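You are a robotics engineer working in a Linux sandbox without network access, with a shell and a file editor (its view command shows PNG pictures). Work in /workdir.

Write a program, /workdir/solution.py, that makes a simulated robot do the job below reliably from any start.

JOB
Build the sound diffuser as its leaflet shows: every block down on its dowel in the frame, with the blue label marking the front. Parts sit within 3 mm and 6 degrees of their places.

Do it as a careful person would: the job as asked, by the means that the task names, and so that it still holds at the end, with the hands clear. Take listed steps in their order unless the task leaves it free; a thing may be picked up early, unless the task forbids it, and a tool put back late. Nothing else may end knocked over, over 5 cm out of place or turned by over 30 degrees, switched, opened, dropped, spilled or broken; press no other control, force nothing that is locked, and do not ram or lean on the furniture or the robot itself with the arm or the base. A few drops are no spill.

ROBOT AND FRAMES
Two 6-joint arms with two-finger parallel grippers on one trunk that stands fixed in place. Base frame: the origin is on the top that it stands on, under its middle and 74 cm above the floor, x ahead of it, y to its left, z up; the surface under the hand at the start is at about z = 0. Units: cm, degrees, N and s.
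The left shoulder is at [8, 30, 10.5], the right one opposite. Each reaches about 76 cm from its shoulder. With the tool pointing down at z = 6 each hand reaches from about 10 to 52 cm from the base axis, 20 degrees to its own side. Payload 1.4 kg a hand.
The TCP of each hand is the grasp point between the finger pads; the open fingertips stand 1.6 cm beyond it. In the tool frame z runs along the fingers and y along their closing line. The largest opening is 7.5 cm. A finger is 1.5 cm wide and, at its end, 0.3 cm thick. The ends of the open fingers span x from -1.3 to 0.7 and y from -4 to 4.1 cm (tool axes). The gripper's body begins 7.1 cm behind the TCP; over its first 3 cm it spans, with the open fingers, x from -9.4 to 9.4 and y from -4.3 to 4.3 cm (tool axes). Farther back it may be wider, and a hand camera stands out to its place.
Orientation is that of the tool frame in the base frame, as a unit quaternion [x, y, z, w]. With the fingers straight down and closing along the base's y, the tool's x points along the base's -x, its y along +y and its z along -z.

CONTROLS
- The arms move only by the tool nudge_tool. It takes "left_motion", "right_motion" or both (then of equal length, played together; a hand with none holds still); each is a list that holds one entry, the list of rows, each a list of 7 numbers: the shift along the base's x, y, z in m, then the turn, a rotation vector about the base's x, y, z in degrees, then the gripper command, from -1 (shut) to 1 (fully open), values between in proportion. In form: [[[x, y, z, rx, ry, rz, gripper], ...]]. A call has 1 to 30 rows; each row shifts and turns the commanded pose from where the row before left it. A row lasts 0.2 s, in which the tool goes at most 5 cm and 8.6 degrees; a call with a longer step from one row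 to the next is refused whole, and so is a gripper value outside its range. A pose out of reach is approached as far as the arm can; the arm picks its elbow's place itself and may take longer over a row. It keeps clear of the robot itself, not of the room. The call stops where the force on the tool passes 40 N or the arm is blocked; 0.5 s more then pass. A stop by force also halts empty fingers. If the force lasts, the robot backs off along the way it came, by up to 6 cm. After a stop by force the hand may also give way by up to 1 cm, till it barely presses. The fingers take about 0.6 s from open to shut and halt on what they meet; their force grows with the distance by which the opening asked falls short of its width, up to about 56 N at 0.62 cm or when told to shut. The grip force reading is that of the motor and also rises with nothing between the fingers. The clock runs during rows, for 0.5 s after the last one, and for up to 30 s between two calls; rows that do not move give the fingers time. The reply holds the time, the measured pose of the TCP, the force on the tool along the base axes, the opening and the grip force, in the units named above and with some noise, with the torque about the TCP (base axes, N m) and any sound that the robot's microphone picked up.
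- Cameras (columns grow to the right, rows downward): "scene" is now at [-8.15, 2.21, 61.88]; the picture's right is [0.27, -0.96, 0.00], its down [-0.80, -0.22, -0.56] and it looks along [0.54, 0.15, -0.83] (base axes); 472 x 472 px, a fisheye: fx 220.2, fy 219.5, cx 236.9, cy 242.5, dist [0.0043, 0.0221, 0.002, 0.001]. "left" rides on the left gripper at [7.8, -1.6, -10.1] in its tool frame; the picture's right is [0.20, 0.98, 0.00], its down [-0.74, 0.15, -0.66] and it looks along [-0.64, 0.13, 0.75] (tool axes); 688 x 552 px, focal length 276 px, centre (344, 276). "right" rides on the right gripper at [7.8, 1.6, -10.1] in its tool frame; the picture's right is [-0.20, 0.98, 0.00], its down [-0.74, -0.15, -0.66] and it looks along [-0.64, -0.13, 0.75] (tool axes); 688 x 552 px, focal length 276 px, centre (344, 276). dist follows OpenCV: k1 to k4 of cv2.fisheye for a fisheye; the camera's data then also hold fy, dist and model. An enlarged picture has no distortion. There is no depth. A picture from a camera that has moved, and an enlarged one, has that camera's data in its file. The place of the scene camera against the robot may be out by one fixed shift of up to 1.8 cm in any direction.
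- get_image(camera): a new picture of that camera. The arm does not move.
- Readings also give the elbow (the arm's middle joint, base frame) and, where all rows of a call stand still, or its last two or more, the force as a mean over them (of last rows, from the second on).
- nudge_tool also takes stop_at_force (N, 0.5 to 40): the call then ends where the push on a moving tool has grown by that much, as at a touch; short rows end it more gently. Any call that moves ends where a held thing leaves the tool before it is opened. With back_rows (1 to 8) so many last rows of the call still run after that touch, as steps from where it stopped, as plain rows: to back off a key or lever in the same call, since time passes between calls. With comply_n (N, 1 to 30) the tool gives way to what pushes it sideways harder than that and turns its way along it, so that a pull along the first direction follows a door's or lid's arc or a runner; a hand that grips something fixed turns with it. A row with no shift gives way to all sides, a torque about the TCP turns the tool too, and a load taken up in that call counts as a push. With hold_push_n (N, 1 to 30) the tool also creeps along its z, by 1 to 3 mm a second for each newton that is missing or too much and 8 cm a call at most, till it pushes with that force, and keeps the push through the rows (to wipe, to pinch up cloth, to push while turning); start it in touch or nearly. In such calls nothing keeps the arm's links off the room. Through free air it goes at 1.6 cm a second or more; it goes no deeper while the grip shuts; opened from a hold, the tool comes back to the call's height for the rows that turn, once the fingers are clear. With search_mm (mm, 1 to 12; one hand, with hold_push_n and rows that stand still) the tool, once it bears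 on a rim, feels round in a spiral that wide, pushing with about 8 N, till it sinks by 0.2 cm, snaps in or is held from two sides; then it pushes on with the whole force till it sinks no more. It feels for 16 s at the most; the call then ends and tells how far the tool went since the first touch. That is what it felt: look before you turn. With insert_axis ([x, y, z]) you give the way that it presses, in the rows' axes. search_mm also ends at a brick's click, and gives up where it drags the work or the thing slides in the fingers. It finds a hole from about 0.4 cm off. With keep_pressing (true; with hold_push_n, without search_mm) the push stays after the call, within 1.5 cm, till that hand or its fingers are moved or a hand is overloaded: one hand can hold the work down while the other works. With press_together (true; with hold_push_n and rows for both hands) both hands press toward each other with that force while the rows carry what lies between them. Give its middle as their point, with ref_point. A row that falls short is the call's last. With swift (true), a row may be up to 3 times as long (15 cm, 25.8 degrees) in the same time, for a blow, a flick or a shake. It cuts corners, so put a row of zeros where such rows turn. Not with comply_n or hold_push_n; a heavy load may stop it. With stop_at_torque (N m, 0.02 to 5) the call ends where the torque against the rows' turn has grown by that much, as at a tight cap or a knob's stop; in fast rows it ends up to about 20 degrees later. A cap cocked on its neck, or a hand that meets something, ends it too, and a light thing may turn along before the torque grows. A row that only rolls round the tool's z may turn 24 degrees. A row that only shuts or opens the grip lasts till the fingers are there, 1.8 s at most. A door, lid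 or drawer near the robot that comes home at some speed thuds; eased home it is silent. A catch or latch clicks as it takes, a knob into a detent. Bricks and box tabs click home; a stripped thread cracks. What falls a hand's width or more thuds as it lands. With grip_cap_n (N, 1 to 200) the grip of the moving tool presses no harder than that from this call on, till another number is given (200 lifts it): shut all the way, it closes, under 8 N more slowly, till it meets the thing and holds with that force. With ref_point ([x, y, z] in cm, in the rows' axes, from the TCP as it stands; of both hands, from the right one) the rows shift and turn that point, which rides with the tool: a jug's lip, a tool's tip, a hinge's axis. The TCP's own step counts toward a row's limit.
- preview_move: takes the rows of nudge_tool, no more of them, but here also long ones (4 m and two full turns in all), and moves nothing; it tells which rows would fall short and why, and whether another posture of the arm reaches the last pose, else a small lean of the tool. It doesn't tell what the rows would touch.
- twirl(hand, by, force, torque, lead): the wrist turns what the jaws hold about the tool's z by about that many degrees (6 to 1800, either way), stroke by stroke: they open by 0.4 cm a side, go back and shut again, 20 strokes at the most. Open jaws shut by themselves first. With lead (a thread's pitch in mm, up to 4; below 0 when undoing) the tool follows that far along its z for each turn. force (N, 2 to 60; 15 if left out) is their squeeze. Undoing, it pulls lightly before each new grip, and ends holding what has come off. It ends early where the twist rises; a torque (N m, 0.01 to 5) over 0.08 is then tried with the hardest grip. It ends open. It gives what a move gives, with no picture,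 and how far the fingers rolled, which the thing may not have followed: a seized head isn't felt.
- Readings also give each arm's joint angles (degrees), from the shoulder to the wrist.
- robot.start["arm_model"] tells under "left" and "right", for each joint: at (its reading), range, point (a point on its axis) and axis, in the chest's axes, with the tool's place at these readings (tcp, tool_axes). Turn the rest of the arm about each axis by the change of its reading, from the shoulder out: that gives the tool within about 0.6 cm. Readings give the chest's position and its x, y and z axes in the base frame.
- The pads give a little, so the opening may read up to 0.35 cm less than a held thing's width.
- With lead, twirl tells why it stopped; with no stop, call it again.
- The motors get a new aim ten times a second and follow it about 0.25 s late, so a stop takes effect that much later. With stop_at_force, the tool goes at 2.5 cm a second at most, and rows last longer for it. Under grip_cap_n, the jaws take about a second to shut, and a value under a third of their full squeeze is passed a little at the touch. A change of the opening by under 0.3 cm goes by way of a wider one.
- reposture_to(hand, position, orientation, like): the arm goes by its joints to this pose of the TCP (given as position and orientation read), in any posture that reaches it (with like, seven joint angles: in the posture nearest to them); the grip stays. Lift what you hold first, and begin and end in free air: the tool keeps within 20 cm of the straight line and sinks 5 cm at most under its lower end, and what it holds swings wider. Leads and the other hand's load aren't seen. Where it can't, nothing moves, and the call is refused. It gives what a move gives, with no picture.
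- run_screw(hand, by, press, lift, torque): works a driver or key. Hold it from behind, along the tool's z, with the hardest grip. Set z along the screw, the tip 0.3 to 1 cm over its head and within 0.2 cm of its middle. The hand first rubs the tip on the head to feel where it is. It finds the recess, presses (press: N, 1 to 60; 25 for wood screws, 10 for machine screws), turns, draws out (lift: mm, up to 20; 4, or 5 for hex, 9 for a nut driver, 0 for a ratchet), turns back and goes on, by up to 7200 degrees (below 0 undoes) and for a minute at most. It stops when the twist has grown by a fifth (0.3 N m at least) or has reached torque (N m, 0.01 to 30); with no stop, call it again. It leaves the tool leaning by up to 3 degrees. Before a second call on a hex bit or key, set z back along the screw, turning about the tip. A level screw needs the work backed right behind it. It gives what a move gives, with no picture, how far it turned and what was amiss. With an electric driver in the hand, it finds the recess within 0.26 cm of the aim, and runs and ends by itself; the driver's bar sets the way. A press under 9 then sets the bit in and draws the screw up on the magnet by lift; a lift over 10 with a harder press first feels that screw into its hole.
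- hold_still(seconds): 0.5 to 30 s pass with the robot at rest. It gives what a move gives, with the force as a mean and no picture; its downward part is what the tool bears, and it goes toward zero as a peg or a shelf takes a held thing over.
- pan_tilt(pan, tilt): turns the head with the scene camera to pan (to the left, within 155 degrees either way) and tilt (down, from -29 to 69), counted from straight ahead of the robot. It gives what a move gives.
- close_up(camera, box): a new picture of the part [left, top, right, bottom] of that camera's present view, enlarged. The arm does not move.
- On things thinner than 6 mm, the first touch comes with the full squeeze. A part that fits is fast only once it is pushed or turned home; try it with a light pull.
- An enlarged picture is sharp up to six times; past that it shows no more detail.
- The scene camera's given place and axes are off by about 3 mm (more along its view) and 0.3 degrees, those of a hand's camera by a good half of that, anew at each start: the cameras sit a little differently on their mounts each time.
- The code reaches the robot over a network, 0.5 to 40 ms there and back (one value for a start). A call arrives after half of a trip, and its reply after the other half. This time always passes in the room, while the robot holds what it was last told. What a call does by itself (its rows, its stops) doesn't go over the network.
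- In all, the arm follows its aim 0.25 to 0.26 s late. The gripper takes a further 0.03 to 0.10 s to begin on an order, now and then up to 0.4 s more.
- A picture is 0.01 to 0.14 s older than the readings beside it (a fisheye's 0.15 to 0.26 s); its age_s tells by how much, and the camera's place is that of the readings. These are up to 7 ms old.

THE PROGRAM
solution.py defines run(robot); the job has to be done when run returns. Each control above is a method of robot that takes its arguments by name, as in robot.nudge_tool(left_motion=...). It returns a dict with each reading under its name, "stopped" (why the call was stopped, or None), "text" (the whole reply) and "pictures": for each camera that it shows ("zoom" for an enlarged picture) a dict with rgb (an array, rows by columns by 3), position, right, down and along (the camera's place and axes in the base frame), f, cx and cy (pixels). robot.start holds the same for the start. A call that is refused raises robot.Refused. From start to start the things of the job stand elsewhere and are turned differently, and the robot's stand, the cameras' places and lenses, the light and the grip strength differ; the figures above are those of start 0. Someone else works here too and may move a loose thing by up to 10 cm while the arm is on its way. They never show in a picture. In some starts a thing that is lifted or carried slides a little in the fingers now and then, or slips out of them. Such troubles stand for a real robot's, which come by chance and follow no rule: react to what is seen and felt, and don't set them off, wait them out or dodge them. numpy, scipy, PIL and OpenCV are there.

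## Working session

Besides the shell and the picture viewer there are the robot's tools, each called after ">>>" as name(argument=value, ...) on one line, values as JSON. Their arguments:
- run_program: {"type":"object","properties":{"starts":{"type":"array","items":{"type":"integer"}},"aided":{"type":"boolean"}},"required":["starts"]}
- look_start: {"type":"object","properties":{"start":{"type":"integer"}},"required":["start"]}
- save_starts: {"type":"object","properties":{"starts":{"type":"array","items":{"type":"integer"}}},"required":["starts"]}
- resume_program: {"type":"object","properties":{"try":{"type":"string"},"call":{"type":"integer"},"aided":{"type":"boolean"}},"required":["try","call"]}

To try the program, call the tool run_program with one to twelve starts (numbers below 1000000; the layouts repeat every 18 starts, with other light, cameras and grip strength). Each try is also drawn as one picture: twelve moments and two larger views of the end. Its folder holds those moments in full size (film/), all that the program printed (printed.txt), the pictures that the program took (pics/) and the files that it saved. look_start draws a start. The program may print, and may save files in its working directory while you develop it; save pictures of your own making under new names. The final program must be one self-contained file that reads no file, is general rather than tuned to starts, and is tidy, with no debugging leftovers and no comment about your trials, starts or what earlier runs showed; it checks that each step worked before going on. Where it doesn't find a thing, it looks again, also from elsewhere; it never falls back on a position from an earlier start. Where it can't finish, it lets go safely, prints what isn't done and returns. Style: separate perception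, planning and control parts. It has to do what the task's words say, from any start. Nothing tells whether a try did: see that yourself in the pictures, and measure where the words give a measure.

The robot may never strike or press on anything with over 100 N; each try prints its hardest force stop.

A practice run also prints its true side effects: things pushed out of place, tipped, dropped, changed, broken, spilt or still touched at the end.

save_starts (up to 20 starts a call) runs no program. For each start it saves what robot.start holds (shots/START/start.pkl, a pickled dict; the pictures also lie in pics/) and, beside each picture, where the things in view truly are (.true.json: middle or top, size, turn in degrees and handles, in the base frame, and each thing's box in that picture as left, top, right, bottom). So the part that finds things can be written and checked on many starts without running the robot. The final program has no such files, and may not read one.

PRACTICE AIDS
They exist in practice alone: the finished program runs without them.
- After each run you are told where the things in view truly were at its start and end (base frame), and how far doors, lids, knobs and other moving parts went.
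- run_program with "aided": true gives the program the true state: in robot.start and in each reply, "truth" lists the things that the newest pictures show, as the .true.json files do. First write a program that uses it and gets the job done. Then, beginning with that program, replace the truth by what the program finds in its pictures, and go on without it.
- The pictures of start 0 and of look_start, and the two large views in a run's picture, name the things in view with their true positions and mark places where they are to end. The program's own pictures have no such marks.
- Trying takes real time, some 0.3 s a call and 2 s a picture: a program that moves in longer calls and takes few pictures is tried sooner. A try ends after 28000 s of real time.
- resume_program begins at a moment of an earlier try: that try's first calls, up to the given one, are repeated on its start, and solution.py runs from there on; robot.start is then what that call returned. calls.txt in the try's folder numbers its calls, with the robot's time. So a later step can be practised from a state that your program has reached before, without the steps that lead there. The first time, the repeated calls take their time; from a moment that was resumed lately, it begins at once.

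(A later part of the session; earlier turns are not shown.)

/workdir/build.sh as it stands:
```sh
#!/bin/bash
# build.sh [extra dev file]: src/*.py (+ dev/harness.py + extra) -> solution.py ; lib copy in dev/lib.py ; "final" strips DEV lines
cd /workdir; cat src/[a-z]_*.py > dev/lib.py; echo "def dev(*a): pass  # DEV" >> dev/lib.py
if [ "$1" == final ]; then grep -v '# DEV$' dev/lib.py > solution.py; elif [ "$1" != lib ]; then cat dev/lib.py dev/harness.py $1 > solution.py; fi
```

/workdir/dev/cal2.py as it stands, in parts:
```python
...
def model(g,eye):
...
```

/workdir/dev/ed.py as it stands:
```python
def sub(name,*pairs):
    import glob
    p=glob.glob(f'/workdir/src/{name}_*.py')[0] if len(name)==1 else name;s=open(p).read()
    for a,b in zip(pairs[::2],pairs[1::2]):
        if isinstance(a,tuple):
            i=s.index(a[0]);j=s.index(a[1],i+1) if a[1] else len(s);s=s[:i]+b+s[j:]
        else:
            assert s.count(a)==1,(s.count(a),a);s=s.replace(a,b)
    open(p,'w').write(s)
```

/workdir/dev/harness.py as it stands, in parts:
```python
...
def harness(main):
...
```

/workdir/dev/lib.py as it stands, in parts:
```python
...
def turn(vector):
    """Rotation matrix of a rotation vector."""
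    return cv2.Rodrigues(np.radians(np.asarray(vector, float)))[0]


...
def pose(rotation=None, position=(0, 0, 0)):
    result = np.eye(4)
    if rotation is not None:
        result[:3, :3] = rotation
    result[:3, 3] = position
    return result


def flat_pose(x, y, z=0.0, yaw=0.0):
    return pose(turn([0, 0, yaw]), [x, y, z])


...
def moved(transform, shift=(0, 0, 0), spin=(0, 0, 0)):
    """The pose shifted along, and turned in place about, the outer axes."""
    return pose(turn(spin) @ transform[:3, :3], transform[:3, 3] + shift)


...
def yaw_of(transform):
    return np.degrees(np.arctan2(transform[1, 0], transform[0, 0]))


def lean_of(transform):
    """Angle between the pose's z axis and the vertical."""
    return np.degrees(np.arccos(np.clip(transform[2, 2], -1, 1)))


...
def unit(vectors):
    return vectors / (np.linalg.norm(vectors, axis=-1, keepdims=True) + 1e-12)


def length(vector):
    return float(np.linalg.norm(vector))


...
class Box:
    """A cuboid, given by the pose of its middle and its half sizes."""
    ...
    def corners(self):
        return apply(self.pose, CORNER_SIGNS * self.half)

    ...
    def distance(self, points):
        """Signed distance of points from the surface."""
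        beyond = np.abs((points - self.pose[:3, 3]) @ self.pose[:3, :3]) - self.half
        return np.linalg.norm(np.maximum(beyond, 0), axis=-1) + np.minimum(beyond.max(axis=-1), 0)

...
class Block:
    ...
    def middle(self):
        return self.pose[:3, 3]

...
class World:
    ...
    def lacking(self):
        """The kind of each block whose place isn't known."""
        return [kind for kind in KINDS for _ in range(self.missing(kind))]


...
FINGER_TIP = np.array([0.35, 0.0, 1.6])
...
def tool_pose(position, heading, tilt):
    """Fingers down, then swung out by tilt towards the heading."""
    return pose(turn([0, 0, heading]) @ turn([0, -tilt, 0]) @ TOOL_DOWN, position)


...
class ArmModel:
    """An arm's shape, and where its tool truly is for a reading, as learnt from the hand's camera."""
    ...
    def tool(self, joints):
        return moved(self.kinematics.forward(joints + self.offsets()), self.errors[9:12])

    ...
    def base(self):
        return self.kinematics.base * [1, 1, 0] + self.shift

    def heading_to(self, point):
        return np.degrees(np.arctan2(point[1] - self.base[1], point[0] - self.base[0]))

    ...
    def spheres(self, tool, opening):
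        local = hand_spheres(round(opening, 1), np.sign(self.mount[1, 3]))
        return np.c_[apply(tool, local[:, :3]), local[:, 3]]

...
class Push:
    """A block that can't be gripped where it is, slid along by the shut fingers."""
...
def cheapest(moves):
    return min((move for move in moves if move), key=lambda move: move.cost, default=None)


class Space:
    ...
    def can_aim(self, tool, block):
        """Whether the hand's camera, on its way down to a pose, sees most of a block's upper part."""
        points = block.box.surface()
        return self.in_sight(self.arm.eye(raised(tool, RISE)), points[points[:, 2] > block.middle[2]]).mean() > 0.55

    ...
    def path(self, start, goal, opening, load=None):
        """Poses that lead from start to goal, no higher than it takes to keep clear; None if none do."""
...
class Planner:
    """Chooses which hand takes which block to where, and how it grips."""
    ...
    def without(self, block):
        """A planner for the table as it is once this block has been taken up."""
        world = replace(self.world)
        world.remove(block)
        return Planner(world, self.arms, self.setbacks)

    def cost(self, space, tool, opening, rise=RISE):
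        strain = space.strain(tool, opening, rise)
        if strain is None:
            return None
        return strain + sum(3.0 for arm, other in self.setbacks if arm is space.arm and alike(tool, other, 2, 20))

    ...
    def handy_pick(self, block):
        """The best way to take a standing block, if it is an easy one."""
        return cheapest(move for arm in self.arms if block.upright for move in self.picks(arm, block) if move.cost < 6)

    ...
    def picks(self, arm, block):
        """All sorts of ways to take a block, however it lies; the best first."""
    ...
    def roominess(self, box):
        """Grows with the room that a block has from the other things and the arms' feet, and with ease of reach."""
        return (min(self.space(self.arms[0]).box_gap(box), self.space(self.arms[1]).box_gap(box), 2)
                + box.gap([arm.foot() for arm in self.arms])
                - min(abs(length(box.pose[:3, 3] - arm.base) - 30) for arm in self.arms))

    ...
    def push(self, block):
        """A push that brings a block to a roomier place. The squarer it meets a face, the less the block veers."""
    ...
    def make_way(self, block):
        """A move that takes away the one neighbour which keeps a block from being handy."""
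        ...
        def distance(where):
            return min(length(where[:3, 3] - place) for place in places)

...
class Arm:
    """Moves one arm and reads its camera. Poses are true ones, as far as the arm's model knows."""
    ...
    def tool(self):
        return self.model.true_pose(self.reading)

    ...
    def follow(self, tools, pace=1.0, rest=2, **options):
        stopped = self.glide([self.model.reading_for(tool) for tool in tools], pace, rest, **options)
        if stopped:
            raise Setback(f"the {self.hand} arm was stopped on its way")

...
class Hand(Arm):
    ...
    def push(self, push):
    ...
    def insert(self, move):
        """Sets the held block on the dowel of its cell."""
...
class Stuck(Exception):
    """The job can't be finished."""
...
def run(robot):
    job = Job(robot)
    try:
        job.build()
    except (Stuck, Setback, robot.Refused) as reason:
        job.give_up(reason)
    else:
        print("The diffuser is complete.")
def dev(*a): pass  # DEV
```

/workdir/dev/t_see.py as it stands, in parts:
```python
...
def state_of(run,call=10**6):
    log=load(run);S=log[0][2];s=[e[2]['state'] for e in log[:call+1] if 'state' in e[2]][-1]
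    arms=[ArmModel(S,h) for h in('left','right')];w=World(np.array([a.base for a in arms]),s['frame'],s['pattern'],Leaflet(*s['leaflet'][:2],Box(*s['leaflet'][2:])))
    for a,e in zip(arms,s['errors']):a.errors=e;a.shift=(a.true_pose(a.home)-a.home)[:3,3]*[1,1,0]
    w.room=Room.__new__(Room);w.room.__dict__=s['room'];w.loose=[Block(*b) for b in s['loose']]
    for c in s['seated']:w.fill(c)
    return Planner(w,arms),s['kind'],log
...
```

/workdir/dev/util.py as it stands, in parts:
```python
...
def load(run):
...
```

```bash
cd /workdir && ./build.sh lib && cat > /tmp/foot.py <<'EOF'
import sys;sys.path.insert(0,'dev')
from t_plan import *
log=load('runs/024_start1025')
import subprocess
print(subprocess.run("grep STEP runs/024_start1025/dev.txt | sed -n 5,8p",shell=True,capture_output=True,text=True).stdout)
P,kind,log=state_of('runs/024_start1025',int(sys.argv[1]))
w=P.world;b=[b for b in w.loose if b.kind==0][0];R=P.arms[1]
print(R.base,b.middle)
w.loose=[o for o in w.loose if o is b or length((o.middle-b.middle)[:2])>30]
def pushes(self, arm, block, along, way):
    space, box = self.space(arm, block), block.box
    height = 1.0
    side=np.cross([0,0,1],along)
    for off in (0,1,-1):
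      tip = np.r_[block.middle[:2], height] - (np.max((block.middle - box.corners()) @ along) + 1.1) * along+off*side
      for swivel, tilt, lean in itertools.product(range(-90, 91, 45), (-65,-55,-45,-35, -20, 0, 20,35,50,65), (5, 25,45)):
        rotation = (turn(lean * np.cross(along, [0, 0, 1])) @ tool_pose(tip, arm.heading_to(tip), tilt)[:3, :3] @ turn([0, 0, swivel]))
        start = pose(rotation, tip - rotation @ FINGER_TIP)
        hand = arm.spheres(start, 0.0)
        to_block = box.distance(hand[:, :3])
        if to_block.min() < 0.5 or hand[to_block.argmin(), 2] > height + 2:continue
        tools = [moved(start, part * (way + to_block.min()) * along) for part in (0, 0.5, 1)]
        costs = [self.cost(space, tool, 0.0) for tool in tools]
        if None not in costs:
            yield (round(float(np.mean(costs)),1),off,swivel,tilt,lean,bool(space.can_aim(start, block)))
for dx,dy,yaw in ((5.3,-2,20),(6.3,-1,10)):
    b.pose=flat_pose(R.base[0]+dx,R.base[1]+dy,1.4,yaw)
    print('at',dx,dy,[len(P.picks(a,b)) for a in P.arms],P.push(b) is not None)
    for ang in range(0,360,30):
        along=turn([0,0,ang])@[1,0,0]
        gain=P.without(b).roominess(Box(moved(b.pose,2.5*along),b.box.half))-P.without(b).roominess(b.box)
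        for a in P.arms if gain>0 else ():
            o=sorted(pushes(P,a,b,along,2.5))
            if o:print(' ',ang,round(gain,1),a.hand,len(o),o[:3])
EOF
time python3 /tmp/foot.py 220
```

```text
178 STEP Move right black [ 21.38 -25.31   4.38] 0 None cost 1.5 tilt 12 z 8.1
200 STEP Move right cream [ 14.12 -27.31   1.39] 0 None cost 4.7 tilt 36 z 2.8
227 STEP Move left cream [ 26.  -24.    1.4] 0 None cost 4.4 tilt 36 z 2.8
253 STEP Move left cream [24.  32.   1.4] 0 (0, 0) cost 4.4 tilt 5 z 3.0

[  6.43 -29.69   0.  ] [ 14.12 -27.31   1.39]
at 5.3 -2 [0, 0] False
at 6.3 -1 [0, 0] False
  60 3.7 right 2 [(1.3, -1, -90, -35, 5, True), (1.8, -1, -90, -45, 5, True)]
  90 0.1 right 6 [(1.2, -1, -45, -20, 25, True), (1.9, -1, -90, -20, 25, True), (2.0, -1, -90, -45, 5, True)]
  270 0.8 right 9 [(0.9, 1, 45, -20, 5, True), (1.0, 1, 45, -35, 5, True), (1.1, 1, 45, -20, 25, True)]
real	0m12.108s
user	0m12.234s
sys	0m0.040s
```

```bash
cd /workdir && cp -r src /tmp/src_023 && PYTHONPATH=dev python3 - <<'EOF'
from ed import sub
sub('e',
('        tip = np.r_[block.middle[:2], height] -','            start = pose(rotation, tip'),
'''        behind = np.r_[block.middle[:2], height] - (np.max((block.middle - box.corners()) @ along) + 1.1) * along
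        across = np.cross(along, [0, 0, 1])
        for offset, swivel, tilt, lean in itertools.product(PUSH_OFFSETS, range(-90, 91, 45), (-35, -20, 0, 20),
                                                            (5, 25)):
            tip = behind + offset * across
            rotation = turn(lean * across) @ tool_pose(tip, arm.heading_to(tip), tilt)[:3, :3] @ turn([0, 0, swivel])
''',
'''                yield Push(arm, block, start, tools[-1], moved(block.pose, way * along), float(np.mean(costs)))
''',
'''                cost = float(np.mean(costs)) + 8 * abs(offset)
                yield Push(arm, block, start, tools[-1], moved(block.pose, way * along), cost)
''',
'''PUSH_LENGTHS = (2.5, 5.0)
''',
'''PUSH_LENGTHS = (2.5, 5.0)
PUSH_OFFSETS = (0, 1, -1, 1.5, -1.5)    # of the fingertips from the middle of a pushed block
''')
EOF
./build.sh lib; cat > /tmp/foot2.py <<'EOF'
import sys;sys.path.insert(0,'dev')
from t_plan import *
import lib
from multiprocessing import Pool
def one(a):
    dx,dy,yaw,offs=a
    lib.PUSH_OFFSETS=offs
    P,kind,log=state_of('runs/024_start1025',220)
    w=P.world;b=[b for b in w.loose if b.kind==0][0];R=P.arms[1]
    w.loose=[o for o in w.loose if o is b or length((o.middle-b.middle)[:2])>30]
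    b.pose=flat_pose(R.base[0]+dx,R.base[1]+dy,1.4,yaw);o=[]
    for i in range(6):
        if any(P.picks(a,b) for a in P.arms):return f'ok{o}'
        p=P.push(b)
        if not p:return f'STUCK{o}'
        b.pose=p.target;o.append(tuple((b.middle-R.base)[:2].round().astype(int).tolist()))
    return f'LONG{o}'
cases=[(dx,dy,yaw) for dx,yaw in ((5.3,0),(5.3,20),(6.2,0),(6.8,20)) for dy in (-7,-2,0,3)]
with Pool(2) as p:
    for c,x,y in zip(cases,p.map(one,[c+((0,),) for c in cases]),p.map(one,[c+((0,1,-1,1.5,-1.5),) for c in cases])):print(c,x,'|',y)
EOF
time python3 /tmp/foot2.py
```

```text
(5.3, -7, 0) STUCK[] | STUCK[(5, -9)]
(5.3, -2, 0) STUCK[] | ok[(7, 3)]
(5.3, 0, 0) STUCK[] | ok[(7, -5)]
(5.3, 3, 0) STUCK[] | ok[(7, -2), (7, -7), (7, -9)]
(5.3, -7, 20) STUCK[] | ok[(5, -9)]
(5.3, -2, 20) STUCK[] | ok[(5, -7), (5, -9)]
(5.3, 0, 20) STUCK[] | ok[(7, -5), (7, -10)]
(5.3, 3, 20) STUCK[] | ok[(7, -2), (7, -7), (7, -9)]
(6.2, -7, 0) ok[(6, -9)] | ok[(6, -9)]
(6.2, -2, 0) STUCK[] | ok[(8, 3)]
(6.2, 0, 0) STUCK[] | ok[(8, -5)]
(6.2, 3, 0) ok[(8, -2)] | ok[(8, -2)]
(6.8, -7, 20) ok[(7, -9)] | ok[(7, -9)]
(6.8, -2, 20) ok[(7, -7), (6, -9)] | ok[(7, -7), (6, -9)]
(6.8, 0, 20) ok[(7, 5)] | ok[(7, 5)]
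(6.8, 3, 20) ok[] | ok[]
real	1m24.797s
user	2m41.230s
sys	0m0.083s
```

```bash
cd /workdir && cat > dev/resume.py <<'EOF'
_run=harness(run)
class Resumed:
    def __init__(s,robot):
        s.r=robot;start=dict(robot.start);start['pictures']={}
        for hand,y in(('left',29.64),('right',-29.64)):
            r=robot.reposture_to(hand=hand,position=[40,y,24],orientation=[0,1,0,0])
            r=robot.nudge_tool(**{hand+'_motion':[[[0,0,-.01,0,0,0,1]]*8+[[0]*6+[1]]*3]})
        start.update({k:v for k,v in r.items() if k!='pictures'})
        for c in('scene','left','right'):start['pictures'][c]=robot.get_image(camera=c)['pictures'][c]
        s.start=start
    def __getattr__(s,n):return getattr(s.r,n)
def run(robot):_run(Resumed(robot))
EOF
./build.sh dev/resume.py
```

```text
(no output)
```

>>> resume_program(try="runs/023_start1025", call=231)

```text
start 1025: the program crashed; ended at 389 s after 1 calls; force stops 0; side effects: none; picture: runs/026_start1025/film.png
truly, at the start (base frame, cm): diffuser frame middle [32.9, 1.5, 1.3], turned -170.0 degrees; diffuser block middle [47.0, 19.1, 3.4], turned -134.0 degrees; diffuser block middle [38.1, 33.4, 1.4], turned -143.0 degrees; diffuser block middle [38.2, -13.3, 4.4], turned -92.0 degrees; diffuser block middle [48.0, -14.5, 2.4], turned -81.0 degrees; diffuser block middle [21.0, -25.3, 4.4], turned -106.0 degrees; diffuser block middle [43.2, -25.6, 2.4], turned 151.0 degrees; diffuser block middle [15.0, -11.0, 4.4], turned -99.0 degrees; diffuser block middle [32.1, -20.4, 1.4], turned -119.0 degrees; diffuser block middle [30.6, 16.9, 3.4], turned -102.0 degrees; diffuser block middle [40.7, 25.8, 1.4], turned 154.0 degrees; diffuser block middle [24.8, 19.3, 4.4], turned -89.0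 degrees; diffuser block middle [50.2, 27.7, 2.4], turned 63.0 degrees; diffuser block middle [15.2, 11.8, 3.4], turned -66.0 degrees; diffuser block middle [13.8, -27.3, 1.4], turned -91.0 degrees; diffuser block middle [31.8, 23.5, 3.4], turned -98.0 degrees
truly, at the end (base frame, cm): 
Traceback (most recent call last):
  File "solution.py", line 2520, in run
    def run(robot):_run(Resumed(robot))
                        ~~~~~~~^^^^^^^
  File "solution.py", line 2514, in __init__
    r=robot.reposture_to(hand=hand,position=[40,y,24],orientation=[0,1,0,0])
Refused: it found no way there; nothing moved
```

```bash
cd /workdir && cat > dev/resume.py <<'EOF'
_run=harness(run)
class Resumed:
    def __init__(s,robot):
        s.r=robot;start=dict(robot.start)
        def refresh():
            r=robot.hold_still(seconds=1);start.update({k:v for k,v in r.items() if k!='pictures'})
            start['pictures']={c:robot.get_image(camera=c)['pictures'][c] for c in('scene','left','right')}
        s.start=start;refresh()
        for hand in('left','right'):
            a=Arm(s,ArmModel(start,hand))
            a.follow([a.model.tool(j) for j in np.linspace(a.joints,[0,24.8,73,81.6,89.5,0],30)])
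        refresh()
    def __getattr__(s,n):return getattr(s.r,n)
def run(robot):_run(Resumed(robot))
EOF
./build.sh dev/resume.py
```

```text
(no output)
```

>>> resume_program(try="runs/023_start1025", call=231)

```text
start 1025: the program ran to its end; ended at 665 s after 93 calls; force stops 0; side effects: none; picture: runs/027_start1025/film.png
truly, at the start (base frame, cm): diffuser frame middle [32.9, 1.5, 1.3], turned -170.0 degrees; diffuser block middle [47.0, 19.1, 3.4], turned -134.0 degrees; diffuser block middle [38.1, 33.4, 1.4], turned -143.0 degrees; diffuser block middle [38.2, -13.3, 4.4], turned -92.0 degrees; diffuser block middle [48.0, -14.5, 2.4], turned -81.0 degrees; diffuser block middle [21.0, -25.3, 4.4], turned -106.0 degrees; diffuser block middle [43.2, -25.6, 2.4], turned 151.0 degrees; diffuser block middle [15.0, -11.0, 4.4], turned -99.0 degrees; diffuser block middle [32.1, -20.4, 1.4], turned -119.0 degrees; diffuser block middle [30.6, 16.9, 3.4], turned -102.0 degrees; diffuser block middle [40.7, 25.8, 1.4], turned 154.0 degrees; diffuser block middle [24.8, 19.3, 4.4], turned -89.0 degrees; diffuser block middle [50.2, 27.7, 2.4], turned 63.0 degrees; diffuser block middle [15.2, 11.8, 3.4], turned -66.0 degrees; diffuser block middle [13.8, -27.3, 1.4], turned -91.0 degrees; diffuser block middle [31.8, 23.5, 3.4], turned -98.0 degrees
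truly, at the end (base frame, cm): 
Not done: no further cream block can be found and gripped; 16 of the blocks are not in the frame.
```

```bash
cd /workdir && cut -c1-170 runs/027_start1025/dev.txt; python3 - <<'EOF'
import sys;sys.path.insert(0,'dev')
from t_plan import *
P,kind,log=state_of('runs/027_start1025')
w=P.world;print(kind,list(w.seated),[a.base for a in P.arms],w.lacking())
for b in w.loose:
    if b.kind==0:print(b.middle,yaw_of(b.pose),lean_of(b.pose))
EOF
```

```text
12 blocks 15 [33.07  1.56] -169.89097939737997 [0.71 0.76 0.77]
14 cal left 0.77 [-0.71 -0.68 -0.57 -0.73 -3.12  0.84]
16 cal left 0.81 [-0.23 -0.17  0.05 -0.61 -0.07 -0.09]
18 cal left 0.73 [ 0.11  0.07 -0.04  0.42 -0.21  0.48]
20 cal left 0.73 [-0.14 -0.17 -0.04  0.21 -0.04 -0.19]
24 cal right 0.86 [ 0.94 -0.71  0.33 -3.    0.2   4.14]
26 cal right 0.82 [ 0.2  -0.13  0.05 -0.21 -0.15 -0.21]
28 cal right 0.81 [-0.12  0.25 -0.04  0.39  0.27  0.34]
30 cal right 0.8 [ 0.09  0.05 -0.04 -0.21  0.16 -0.02]
35 hand search [0, 0, 0, 0, 0]
39 hand search [0, 0, 0, 0]
42 hand search [0, 0, 0, 0]
45 hand search [0, 0, 0, 0]
47 hand search [0, 0, 0, 0]
50 hand search [0, 0, 0, 0]
52 hand search [0, 0, 0, 0]
54 hand search [0, 0, 0, 0]
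57 hand search [0, 0, 0, 0]
61 hand search [0, 0, 0, 0]
63 frame 0.82 [-0.   -0.02  0.02]
63 seat (0, 0) 0.43 [-0.09  0.31]
63 seat (1, 3) 0.67 [0.05 0.08]
63 seat (2, 2) 0.77 [0.05 0.1 ]
63 seat (3, 1) 0.79 [0.04 3.5 ]
63 seat (4, 2) 0.77 [-0.06 -0.14]
66 frame 0.86 [ 0.01  0.   -0.01]
66 seat (0, 0) 0.43 [-0.1   0.24]
66 seat (3, 1) 0.84 [0.03 3.51]
72 fallen [(0, [25.9, -5.3, 4.6], 74, 0.14, 0.47), (0, [26.1, -5.4, 4.4], 77, 0.09, 0.5), (0, [30.8, -4.6, 4.6], 78, -0.04, 0.62)]
72 fallen [(0, [30.7, -4.6, 4.6], 78, 0.04, 0.59), (0, [26.1, -5.3, 4.4], 68, -0.14, 0.71)]
74 fallen []
74 hand search [0]
76 fallen [(0, [30.4, -10.2, 1.4], 0, 0.08, 0.67), (0, [23.8, -5.9, 4.0], 85, -0.3, 0.88)]
76 hand search [0]
79 fallen [(0, [21.3, 11.3, 2.7], 84, 0.15, 0.38)]
79 hand search [0]
82 fallen [(0, [10.8, -31.6, 1.4], 0, 0.65, 0.0), (0, [10.8, -31.6, 1.4], 0, 0.63, 0.0), (0, [10.8, -31.6, 1.4], 0, 0.62, 0.0)]
82 hand search []
83 real time 213 cpu 67
0 [(1, 3), (2, 2), (3, 1), (4, 2)] [array([ 6.04, 30.04,  0.  ]), array([  6.38, -29.78,   0.  ])] []
[ 10.8 -31.6   1.4] 77.08647490057558 0.04771257474592344
```

```bash
cd /workdir && cat > dev/shove.py <<'EOF'
_ns2=Planner.next_step;_done=[]
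def _shove(s,kind):
    if kind!=0:raise Stuck('test over, creams are in')
    w=s.world;R=s.arms[1]
    near=[b for b in w.loose if b.kind==0 and length((b.middle-R.base)[:2])<10]
    if near and not _done:
        b=near[0]
        if not s.handy_pick(b):return s.make_way(b)
        k=int(abs(w.frame[0,3])*1e5)%4
        goal=R.base+[[5.9,2.2,1.4],[5.6,1.0,1.4],[6.0,0,1.4],[6.0,-1.5,1.4]][k]
        d=(goal-b.middle)*[1,1,0]
        p=cheapest(s.pushes(R,b,unit(d),length(d)))
        dev('SHOVE',goal-R.base,p is not None);_done.append(1)
        if p:return p
    for b in near:dev('NEAR',b.middle-R.base,yaw_of(b.pose))
    return _ns2(s,kind)
Planner.next_step=_shove
run=harness(run)
EOF
./build.sh dev/shove.py
```

```text
(no output)
```

>>> run_program(starts=[53,71,89,269,287], aided=true)

```text
start 53: the program ran to its end; ended at 78 s after 43 calls; force stops 0; side effects: none; picture: runs/028_start53/film.png
truly, at the start (base frame, cm): diffuser frame middle [32.9, 1.5, 1.3], turned -170.0 degrees; diffuser block middle [47.0, 19.1, 3.4], turned -134.0 degrees; diffuser block middle [38.1, 33.4, 1.4], turned -143.0 degrees; diffuser block middle [38.2, -13.3, 4.4], turned -92.0 degrees; diffuser block middle [48.0, -14.5, 2.4], turned -81.0 degrees; diffuser block middle [21.0, -25.3, 4.4], turned -106.0 degrees; diffuser block middle [43.2, -25.6, 2.4], turned 151.0 degrees; diffuser block middle [15.0, -11.0, 4.4], turned -99.0 degrees; diffuser block middle [32.1, -20.4, 1.4], turned -119.0 degrees; diffuser block middle [30.6, 16.9, 3.4], turned -102.0 degrees; diffuser block middle [40.7, 25.8, 1.4], turned 154.0 degrees; diffuser block middle [24.8, 19.3, 4.4], turned -89.0 degrees; diffuser block middle [50.2, 27.7, 2.4],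 turned 63.0 degrees; diffuser block middle [15.2, 11.8, 3.4], turned -66.0 degrees; diffuser block middle [13.8, -27.3, 1.4], turned -91.0 degrees; diffuser block middle [31.8, 23.5, 3.4], turned -98.0 degrees
truly, at the end (base frame, cm): diffuser frame middle [32.9, 1.5, 1.3], turned -170.0 degrees; diffuser block middle [47.0, 19.1, 3.4], turned -134.0 degrees; diffuser block middle [38.1, 33.4, 1.4], turned -143.0 degrees; diffuser block middle [38.2, -13.3, 4.4], turned -92.0 degrees; diffuser block middle [48.0, -14.5, 2.4], turned -81.0 degrees; diffuser block middle [21.0, -25.3, 4.4], turned -106.0 degrees; diffuser block middle [43.2, -25.6, 2.4], turned 151.0 degrees; diffuser block middle [15.0, -11.0, 4.4], turned -99.0 degrees; diffuser block middle [32.1, -20.4, 1.4], turned -119.0 degrees; diffuser block middle [30.6, 16.9, 3.4], turned -102.0 degrees; diffuser block middle [40.7, 25.8, 1.4], turned 154.0 degrees; diffuser block middle [24.8, 19.3, 4.4], turned -89.0 degrees; diffuser block middle [50.2, 27.7, 2.4], turned 63.0 degrees; diffuser block middle [15.2, 11.8, 3.4], turned -66.0 degrees; diffuser block middle [13.8, -27.3, 1.4], turned -91.0 degrees; diffuser block middle [31.8, 23.5, 3.4], turned -98.0 degrees
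Not done: no further cream block can be found and gripped; 20 of the blocks are not in the frame.

start 71: the program ran to its end; ended at 78 s after 43 calls; force stops 0; side effects: none; picture: runs/028_start71/film.png
truly, at the start (base frame, cm): diffuser frame middle [32.9, 1.5, 1.3], turned -170.0 degrees; diffuser block middle [47.0, 19.1, 3.4], turned -134.0 degrees; diffuser block middle [38.1, 33.4, 1.4], turned -143.0 degrees; diffuser block middle [38.2, -13.3, 4.4], turned -92.0 degrees; diffuser block middle [48.0, -14.5, 2.4], turned -81.0 degrees; diffuser block middle [21.0, -25.3, 4.4], turned -106.0 degrees; diffuser block middle [43.2, -25.6, 2.4], turned 151.0 degrees; diffuser block middle [15.0, -11.0, 4.4], turned -99.0 degrees; diffuser block middle [32.1, -20.4, 1.4], turned -119.0 degrees; diffuser block middle [30.6, 16.9, 3.4], turned -102.0 degrees; diffuser block middle [40.7, 25.8, 1.4], turned 154.0 degrees; diffuser block middle [24.8, 19.3, 4.4], turned -89.0 degrees; diffuser block middle [50.2, 27.7, 2.4], turned 63.0 degrees; diffuser block middle [15.2, 11.8, 3.4], turned -66.0 degrees; diffuser block middle [13.8, -27.3, 1.4], turned -91.0 degrees; diffuser block middle [31.8, 23.5, 3.4], turned -98.0 degrees
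truly, at the end (base frame, cm): diffuser frame middle [32.9, 1.5, 1.3], turned -170.0 degrees; diffuser block middle [47.0, 19.1, 3.4], turned -134.0 degrees; diffuser block middle [38.1, 33.4, 1.4], turned -143.0 degrees; diffuser block middle [38.2, -13.3, 4.4], turned -92.0 degrees; diffuser block middle [48.0, -14.5, 2.4], turned -81.0 degrees; diffuser block middle [21.0, -25.3, 4.4], turned -106.0 degrees; diffuser block middle [43.2, -25.6, 2.4], turned 151.0 degrees; diffuser block middle [15.0, -11.0, 4.4], turned -99.0 degrees; diffuser block middle [32.1, -20.4, 1.4], turned -119.0 degrees; diffuser block middle [30.6, 16.9, 3.4], turned -102.0 degrees; diffuser block middle [40.7, 25.8, 1.4], turned 154.0 degrees; diffuser block middle [24.8, 19.3, 4.4], turned -89.0 degrees; diffuser block middle [50.2, 27.7, 2.4], turned 63.0 degrees; diffuser block middle [15.2, 11.8, 3.4], turned -66.0 degrees; diffuser block middle [13.8, -27.3, 1.4], turned -91.0 degrees; diffuser block middle [31.8, 23.5, 3.4], turned -98.0 degrees
Not done: no further cream block can be found and gripped; 20 of the blocks are not in the frame.

start 89: the program ran to its end; ended at 77 s after 43 calls; force stops 0; side effects: none; picture: runs/028_start89/film.png
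truly, at the start (base frame, cm): diffuser frame middle [32.9, 1.5, 1.3], turned -170.0 degrees; diffuser block middle [47.0, 19.1, 3.4], turned -134.0 degrees; diffuser block middle [38.1, 33.4, 1.4], turned -143.0 degrees; diffuser block middle [38.2, -13.3, 4.4], turned -92.0 degrees; diffuser block middle [48.0, -14.5, 2.4], turned -81.0 degrees; diffuser block middle [21.0, -25.3, 4.4], turned -106.0 degrees; diffuser block middle [43.2, -25.6, 2.4], turned 151.0 degrees; diffuser block middle [15.0, -11.0, 4.4], turned -99.0 degrees; diffuser block middle [32.1, -20.4, 1.4], turned -119.0 degrees; diffuser block middle [30.6, 16.9, 3.4], turned -102.0 degrees; diffuser block middle [40.7, 25.8, 1.4], turned 154.0 degrees; diffuser block middle [24.8, 19.3, 4.4], turned -89.0 degrees; diffuser block middle [50.2, 27.7, 2.4], turned 63.0 degrees; diffuser block middle [15.2, 11.8, 3.4], turned -66.0 degrees; diffuser block middle [13.8, -27.3, 1.4], turned -91.0 degrees; diffuser block middle [31.8, 23.5, 3.4], turned -98.0 degrees
truly, at the end (base frame, cm): diffuser frame middle [32.9, 1.5, 1.3], turned -170.0 degrees; diffuser block middle [47.0, 19.1, 3.4], turned -134.0 degrees; diffuser block middle [38.1, 33.4, 1.4], turned -143.0 degrees; diffuser block middle [38.2, -13.3, 4.4], turned -92.0 degrees; diffuser block middle [48.0, -14.5, 2.4], turned -81.0 degrees; diffuser block middle [21.0, -25.3, 4.4], turned -106.0 degrees; diffuser block middle [43.2, -25.6, 2.4], turned 151.0 degrees; diffuser block middle [15.0, -11.0, 4.4], turned -99.0 degrees; diffuser block middle [32.1, -20.4, 1.4], turned -119.0 degrees; diffuser block middle [30.6, 16.9, 3.4], turned -102.0 degrees; diffuser block middle [40.7, 25.8, 1.4], turned 154.0 degrees; diffuser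 block middle [24.8, 19.3, 4.4], turned -89.0 degrees; diffuser block middle [50.2, 27.7, 2.4], turned 63.0 degrees; diffuser block middle [15.2, 11.8, 3.4], turned -66.0 degrees; diffuser block middle [13.8, -27.3, 1.4], turned -91.0 degrees; diffuser block middle [31.8, 23.5, 3.4], turned -98.0 degrees
Not done: no further cream block can be found and gripped; 20 of the blocks are not in the frame.

start 269: the program ran to its end; ended at 79 s after 43 calls; force stops 0; side effects: none; picture: runs/028_start269/film.png
truly, at the start (base frame, cm): diffuser frame middle [32.9, 1.5, 1.3], turned -170.0 degrees; diffuser block middle [47.0, 19.1, 3.4], turned -134.0 degrees; diffuser block middle [38.1, 33.4, 1.4], turned -143.0 degrees; diffuser block middle [38.2, -13.3, 4.4], turned -92.0 degrees; diffuser block middle [48.0, -14.5, 2.4], turned -81.0 degrees; diffuser block middle [21.0, -25.3, 4.4], turned -106.0 degrees; diffuser block middle [43.2, -25.6, 2.4], turned 151.0 degrees; diffuser block middle [15.0, -11.0, 4.4], turned -99.0 degrees; diffuser block middle [32.1, -20.4, 1.4], turned -119.0 degrees; diffuser block middle [30.6, 16.9, 3.4], turned -102.0 degrees; diffuser block middle [40.7, 25.8, 1.4], turned 154.0 degrees; diffuser block middle [24.8, 19.3, 4.4], turned -89.0 degrees; diffuser block middle [50.2, 27.7, 2.4], turned 63.0 degrees; diffuser block middle [15.2, 11.8, 3.4], turned -66.0 degrees; diffuser block middle [13.8, -27.3, 1.4], turned -91.0 degrees; diffuser block middle [31.8, 23.5, 3.4], turned -98.0 degrees
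truly, at the end (base frame, cm): diffuser frame middle [32.9, 1.5, 1.3], turned -170.0 degrees; diffuser block middle [47.0, 19.1, 3.4], turned -134.0 degrees; diffuser block middle [38.1, 33.4, 1.4], turned -143.0 degrees; diffuser block middle [38.2, -13.3, 4.4], turned -92.0 degrees; diffuser block middle [48.0, -14.5, 2.4], turned -81.0 degrees; diffuser block middle [21.0, -25.3, 4.4], turned -106.0 degrees; diffuser block middle [43.2, -25.6, 2.4], turned 151.0 degrees; diffuser block middle [15.0, -11.0, 4.4], turned -99.0 degrees; diffuser block middle [32.1, -20.4, 1.4], turned -119.0 degrees; diffuser block middle [30.6, 16.9, 3.4], turned -102.0 degrees; diffuser block middle [40.7, 25.8, 1.4], turned 154.0 degrees; diffuser block middle [24.8, 19.3, 4.4], turned -89.0 degrees; diffuser block middle [50.2, 27.7, 2.4], turned 63.0 degrees; diffuser block middle [15.2, 11.8, 3.4], turned -66.0 degrees; diffuser block middle [13.8, -27.3, 1.4], turned -91.0 degrees; diffuser block middle [31.8, 23.5, 3.4], turned -98.0 degrees
Not done: no further cream block can be found and gripped; 20 of the blocks are not in the frame.

start 287: the program ran to its end; ended at 78 s after 43 calls; force stops 0; side effects: none; picture: runs/028_start287/film.png
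truly, at the start (base frame, cm): diffuser frame middle [32.9, 1.5, 1.3], turned -170.0 degrees; diffuser block middle [47.0, 19.1, 3.4], turned -134.0 degrees; diffuser block middle [38.1, 33.4, 1.4], turned -143.0 degrees; diffuser block middle [38.2, -13.3, 4.4], turned -92.0 degrees; diffuser block middle [48.0, -14.5, 2.4], turned -81.0 degrees; diffuser block middle [21.0, -25.3, 4.4], turned -106.0 degrees; diffuser block middle [43.2, -25.6, 2.4], turned 151.0 degrees; diffuser block middle [15.0, -11.0, 4.4], turned -99.0 degrees; diffuser block middle [32.1, -20.4, 1.4], turned -119.0 degrees; diffuser block middle [30.6, 16.9, 3.4], turned -102.0 degrees; diffuser block middle [40.7, 25.8, 1.4], turned 154.0 degrees; diffuser block middle [24.8, 19.3, 4.4], turned -89.0 degrees; diffuser block middle [50.2, 27.7, 2.4], turned 63.0 degrees; diffuser block middle [15.2, 11.8, 3.4], turned -66.0 degrees; diffuser block middle [13.8, -27.3, 1.4], turned -91.0 degrees; diffuser block middle [31.8, 23.5, 3.4], turned -98.0 degrees
truly, at the end (base frame, cm): diffuser frame middle [32.9, 1.5, 1.3], turned -170.0 degrees; diffuser block middle [47.0, 19.1, 3.4], turned -134.0 degrees; diffuser block middle [38.1, 33.4, 1.4], turned -143.0 degrees; diffuser block middle [38.2, -13.3, 4.4], turned -92.0 degrees; diffuser block middle [48.0, -14.5, 2.4], turned -81.0 degrees; diffuser block middle [21.0, -25.3, 4.4], turned -106.0 degrees; diffuser block middle [43.2, -25.6, 2.4], turned 151.0 degrees; diffuser block middle [15.0, -11.0, 4.4], turned -99.0 degrees; diffuser block middle [32.1, -20.4, 1.4], turned -119.0 degrees; diffuser block middle [30.6, 16.9, 3.4], turned -102.0 degrees; diffuser block middle [40.7, 25.8, 1.4], turned 154.0 degrees; diffuser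 block middle [24.8, 19.3, 4.4], turned -89.0 degrees; diffuser block middle [50.2, 27.7, 2.4], turned 63.0 degrees; diffuser block middle [15.2, 11.8, 3.4], turned -66.0 degrees; diffuser block middle [13.8, -27.3, 1.4], turned -91.0 degrees; diffuser block middle [31.8, 23.5, 3.4], turned -98.0 degrees
Not done: no further cream block can be found and gripped; 20 of the blocks are not in the frame.
```

```bash
cd /workdir && sed -i 's/    if near and not _done:/    if near and not _done and len(w.open_cells(0))==1 and s.handy_pick(near[0]):/' dev/shove.py && ./build.sh dev/shove.py && python3 - <<'EOF'
import sys;sys.path.insert(0,'dev')
from t_plan import *
P,kind,log=state_of('runs/024_start1025',220)
b=[b for b in P.world.loose if b.kind==0][0];R=P.arms[1]
for g in [[5.9,2.2,1.4],[5.6,1.0,1.4],[6.0,0,1.4],[6.0,-1.5,1.4]]:
    d=(R.base+g-b.middle)*[1,1,0];p=cheapest(P.pushes(R,b,unit(d),length(d)));print(g,p and p.cost)
EOF
```

```text
[5.9, 2.2, 1.4] 0.8088919784552404
[5.6, 1.0, 1.4] 0.8149936500784368
[6.0, 0, 1.4] 0.8099431897475808
[6.0, -1.5, 1.4] 1.0234560400277586
```

>>> run_program(starts=[53,71,89,269], aided=true)

```text
start 53: the program ran to its end; ended at 662 s after 319 calls; force stops 0; side effects: none; picture: runs/029_start53/film.png
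truly, at the start (base frame, cm): diffuser frame middle [32.9, 1.5, 1.3], turned -170.0 degrees; diffuser block middle [47.0, 19.1, 3.4], turned -134.0 degrees; diffuser block middle [38.1, 33.4, 1.4], turned -143.0 degrees; diffuser block middle [38.2, -13.3, 4.4], turned -92.0 degrees; diffuser block middle [48.0, -14.5, 2.4], turned -81.0 degrees; diffuser block middle [21.0, -25.3, 4.4], turned -106.0 degrees; diffuser block middle [43.2, -25.6, 2.4], turned 151.0 degrees; diffuser block middle [15.0, -11.0, 4.4], turned -99.0 degrees; diffuser block middle [32.1, -20.4, 1.4], turned -119.0 degrees; diffuser block middle [30.6, 16.9, 3.4], turned -102.0 degrees; diffuser block middle [40.7, 25.8, 1.4], turned 154.0 degrees; diffuser block middle [24.8, 19.3, 4.4], turned -89.0 degrees; diffuser block middle [50.2, 27.7, 2.4], turned 63.0 degrees; diffuser block middle [15.2, 11.8, 3.4], turned -66.0 degrees; diffuser block middle [13.8, -27.3, 1.4], turned -91.0 degrees; diffuser block middle [31.8, 23.5, 3.4], turned -98.0 degrees
truly, at the end (base frame, cm): diffuser frame middle [32.9, 1.5, 1.3], turned -170.0 degrees; diffuser block middle [47.0, 19.1, 3.4], turned -134.0 degrees; diffuser block middle [28.7, 2.7, 2.6], turned -80.0 degrees; diffuser block middle [38.2, -13.3, 4.4], turned -92.0 degrees; diffuser block middle [48.0, -14.5, 2.4], turned -81.0 degrees; diffuser block middle [12.8, 1.7, 4.4], turned 0.0 degrees; diffuser block middle [43.2, -25.6, 2.4], turned 151.0 degrees; diffuser block middle [15.0, -11.0, 4.4], turned -99.0 degrees; diffuser block middle [25.6, -1.7, 2.6], turned -170.0 degrees; diffuser block middle [30.6, 16.9, 3.4], turned -102.0 degrees; diffuser block middle [33.2, -0.5, 2.6], turned 10.0 degrees; diffuser block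 middle [24.8, 19.3, 4.4], turned -89.0 degrees; diffuser block middle [50.2, 27.7, 2.4], turned 63.0 degrees; diffuser block middle [15.2, 11.8, 3.4], turned -66.0 degrees; diffuser block middle [10.5, -30.6, 1.4], turned -132.0 degrees; diffuser block middle [31.8, 23.5, 3.4], turned -98.0 degrees
Looking again: the block is not where it was.
Not done: no further cream block can be found and gripped; 16 of the blocks are not in the frame.

start 71: the program ran to its end; ended at 624 s after 355 calls; force stops 0; side effects: none; picture: runs/029_start71/film.png
truly, at the start (base frame, cm): diffuser frame middle [32.9, 1.5, 1.3], turned -170.0 degrees; diffuser block middle [47.0, 19.1, 3.4], turned -134.0 degrees; diffuser block middle [38.1, 33.4, 1.4], turned -143.0 degrees; diffuser block middle [38.2, -13.3, 4.4], turned -92.0 degrees; diffuser block middle [48.0, -14.5, 2.4], turned -81.0 degrees; diffuser block middle [21.0, -25.3, 4.4], turned -106.0 degrees; diffuser block middle [43.2, -25.6, 2.4], turned 151.0 degrees; diffuser block middle [15.0, -11.0, 4.4], turned -99.0 degrees; diffuser block middle [32.1, -20.4, 1.4], turned -119.0 degrees; diffuser block middle [30.6, 16.9, 3.4], turned -102.0 degrees; diffuser block middle [40.7, 25.8, 1.4], turned 154.0 degrees; diffuser block middle [24.8, 19.3, 4.4], turned -89.0 degrees; diffuser block middle [50.2, 27.7, 2.4], turned 63.0 degrees; diffuser block middle [15.2, 11.8, 3.4], turned -66.0 degrees; diffuser block middle [13.8, -27.3, 1.4], turned -91.0 degrees; diffuser block middle [31.8, 23.5, 3.4], turned -98.0 degrees
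truly, at the end (base frame, cm): diffuser frame middle [32.9, 1.5, 1.3], turned -170.0 degrees; diffuser block middle [47.0, 19.1, 3.4], turned -134.0 degrees; diffuser block middle [28.8, 2.8, 2.6], turned -80.0 degrees; diffuser block middle [38.2, -13.3, 4.4], turned -92.0 degrees; diffuser block middle [48.0, -14.5, 2.4], turned -81.0 degrees; diffuser block middle [14.4, -1.8, 4.4], turned 0.0 degrees; diffuser block middle [43.2, -25.6, 2.4], turned 151.0 degrees; diffuser block middle [15.0, -11.0, 4.4], turned -99.0 degrees; diffuser block middle [33.2, -0.4, 2.6], turned -170.0 degrees; diffuser block middle [30.6, 16.9, 3.4], turned -102.0 degrees; diffuser block middle [25.6, -1.7, 2.6], turned -80.0 degrees; diffuser block middle [24.8, 19.3, 4.4], turned -89.0 degrees; diffuser block middle [50.2, 27.7, 2.4], turned 63.0 degrees; diffuser block middle [15.2, 11.8, 3.4], turned -66.0 degrees; diffuser block middle [39.4, 8.5, 2.6], turned 100.0 degrees; diffuser block middle [31.8, 23.5, 3.4], turned -98.0 degrees
Looking again: the block is not where it was.
Looking again: the block is not where it was.
Not done: test over, creams are in; 15 of the blocks are not in the frame.

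start 89: the program ran to its end; ended at 776 s after 446 calls; force stops 0; side effects: none; picture: runs/029_start89/film.png
truly, at the start (base frame, cm): diffuser frame middle [32.9, 1.5, 1.3], turned -170.0 degrees; diffuser block middle [47.0, 19.1, 3.4], turned -134.0 degrees; diffuser block middle [38.1, 33.4, 1.4], turned -143.0 degrees; diffuser block middle [38.2, -13.3, 4.4], turned -92.0 degrees; diffuser block middle [48.0, -14.5, 2.4], turned -81.0 degrees; diffuser block middle [21.0, -25.3, 4.4], turned -106.0 degrees; diffuser block middle [43.2, -25.6, 2.4], turned 151.0 degrees; diffuser block middle [15.0, -11.0, 4.4], turned -99.0 degrees; diffuser block middle [32.1, -20.4, 1.4], turned -119.0 degrees; diffuser block middle [30.6, 16.9, 3.4], turned -102.0 degrees; diffuser block middle [40.7, 25.8, 1.4], turned 154.0 degrees; diffuser block middle [24.8, 19.3, 4.4], turned -89.0 degrees; diffuser block middle [50.2, 27.7, 2.4], turned 63.0 degrees; diffuser block middle [15.2, 11.8, 3.4], turned -66.0 degrees; diffuser block middle [13.8, -27.3, 1.4], turned -91.0 degrees; diffuser block middle [31.8, 23.5, 3.4], turned -98.0 degrees
truly, at the end (base frame, cm): diffuser frame middle [32.9, 1.5, 1.3], turned -170.0 degrees; diffuser block middle [47.0, 19.1, 3.4], turned -134.0 degrees; diffuser block middle [28.7, 2.7, 2.6], turned -80.0 degrees; diffuser block middle [38.2, -13.3, 4.4], turned -92.0 degrees; diffuser block middle [48.0, -14.5, 2.4], turned -81.0 degrees; diffuser block middle [13.0, -0.6, 4.4], turned 0.0 degrees; diffuser block middle [43.2, -25.6, 2.4], turned 151.0 degrees; diffuser block middle [15.0, -11.0, 4.4], turned -99.0 degrees; diffuser block middle [33.2, -0.4, 2.6], turned 10.0 degrees; diffuser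 block middle [30.6, 16.9, 3.4], turned -102.0 degrees; diffuser block middle [25.6, -1.7, 2.6], turned -171.0 degrees; diffuser block middle [24.8, 19.3, 4.4], turned -89.0 degrees; diffuser block middle [50.2, 27.7, 2.4], turned 63.0 degrees; diffuser block middle [15.2, 11.8, 3.4], turned -66.0 degrees; diffuser block middle [39.4, 8.5, 2.6], turned -170.0 degrees; diffuser block middle [31.8, 23.5, 3.4], turned -98.0 degrees
Looking again: the block is not where it was.
Looking again: the block is not between the fingers.
Looking again: the block is not where it was.
Looking again: the block is not where it was.
Looking again: the right arm was stopped on its way.
Not done: test over, creams are in; 15 of the blocks are not in the frame.

start 269: the program ran to its end; ended at 799 s after 423 calls; force stops 0; side effects: none; picture: runs/029_start269/film.png
truly, at the start (base frame, cm): diffuser frame middle [32.9, 1.5, 1.3], turned -170.0 degrees; diffuser block middle [47.0, 19.1, 3.4], turned -134.0 degrees; diffuser block middle [38.1, 33.4, 1.4], turned -143.0 degrees; diffuser block middle [38.2, -13.3, 4.4], turned -92.0 degrees; diffuser block middle [48.0, -14.5, 2.4], turned -81.0 degrees; diffuser block middle [21.0, -25.3, 4.4], turned -106.0 degrees; diffuser block middle [43.2, -25.6, 2.4], turned 151.0 degrees; diffuser block middle [15.0, -11.0, 4.4], turned -99.0 degrees; diffuser block middle [32.1, -20.4, 1.4], turned -119.0 degrees; diffuser block middle [30.6, 16.9, 3.4], turned -102.0 degrees; diffuser block middle [40.7, 25.8, 1.4], turned 154.0 degrees; diffuser block middle [24.8, 19.3, 4.4], turned -89.0 degrees; diffuser block middle [50.2, 27.7, 2.4], turned 63.0 degrees; diffuser block middle [15.2, 11.8, 3.4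], turned -66.0 degrees; diffuser block middle [13.8, -27.3, 1.4], turned -91.0 degrees; diffuser block middle [31.8, 23.5, 3.4], turned -98.0 degrees
truly, at the end (base frame, cm): diffuser frame middle [32.9, 1.5, 1.3], turned -170.0 degrees; diffuser block middle [47.0, 19.1, 3.4], turned -134.0 degrees; diffuser block middle [28.8, 2.8, 2.6], turned -169.0 degrees; diffuser block middle [38.2, -13.3, 4.4], turned -92.0 degrees; diffuser block middle [48.0, -14.5, 2.4], turned -81.0 degrees; diffuser block middle [14.5, -1.7, 4.4], turned 0.0 degrees; diffuser block middle [43.2, -25.6, 2.4], turned 151.0 degrees; diffuser block middle [15.0, -11.0, 4.4], turned -99.0 degrees; diffuser block middle [25.6, -1.7, 2.6], turned -81.0 degrees; diffuser block middle [30.6, 16.9, 3.4], turned -102.0 degrees; diffuser block middle [33.2, -0.4, 2.6], turned 10.0 degrees; diffuser block middle [24.8, 19.3, 4.4], turned -89.0 degrees; diffuser block middle [50.2, 27.7, 2.4], turned 63.0 degrees; diffuser block middle [15.2, 11.8, 3.4], turned -66.0 degrees; diffuser block middle [39.4, 8.5, 2.6], turned 100.0 degrees; diffuser block middle [31.8, 23.5, 3.4], turned -98.0 degrees
Looking again: the block is not where it was.
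Looking again: the block is not where it was.
Looking again: the block is not where it was.
Looking again: the right arm was stopped on its way.
Not done: test over, creams are in; 15 of the blocks are not in the frame.
```

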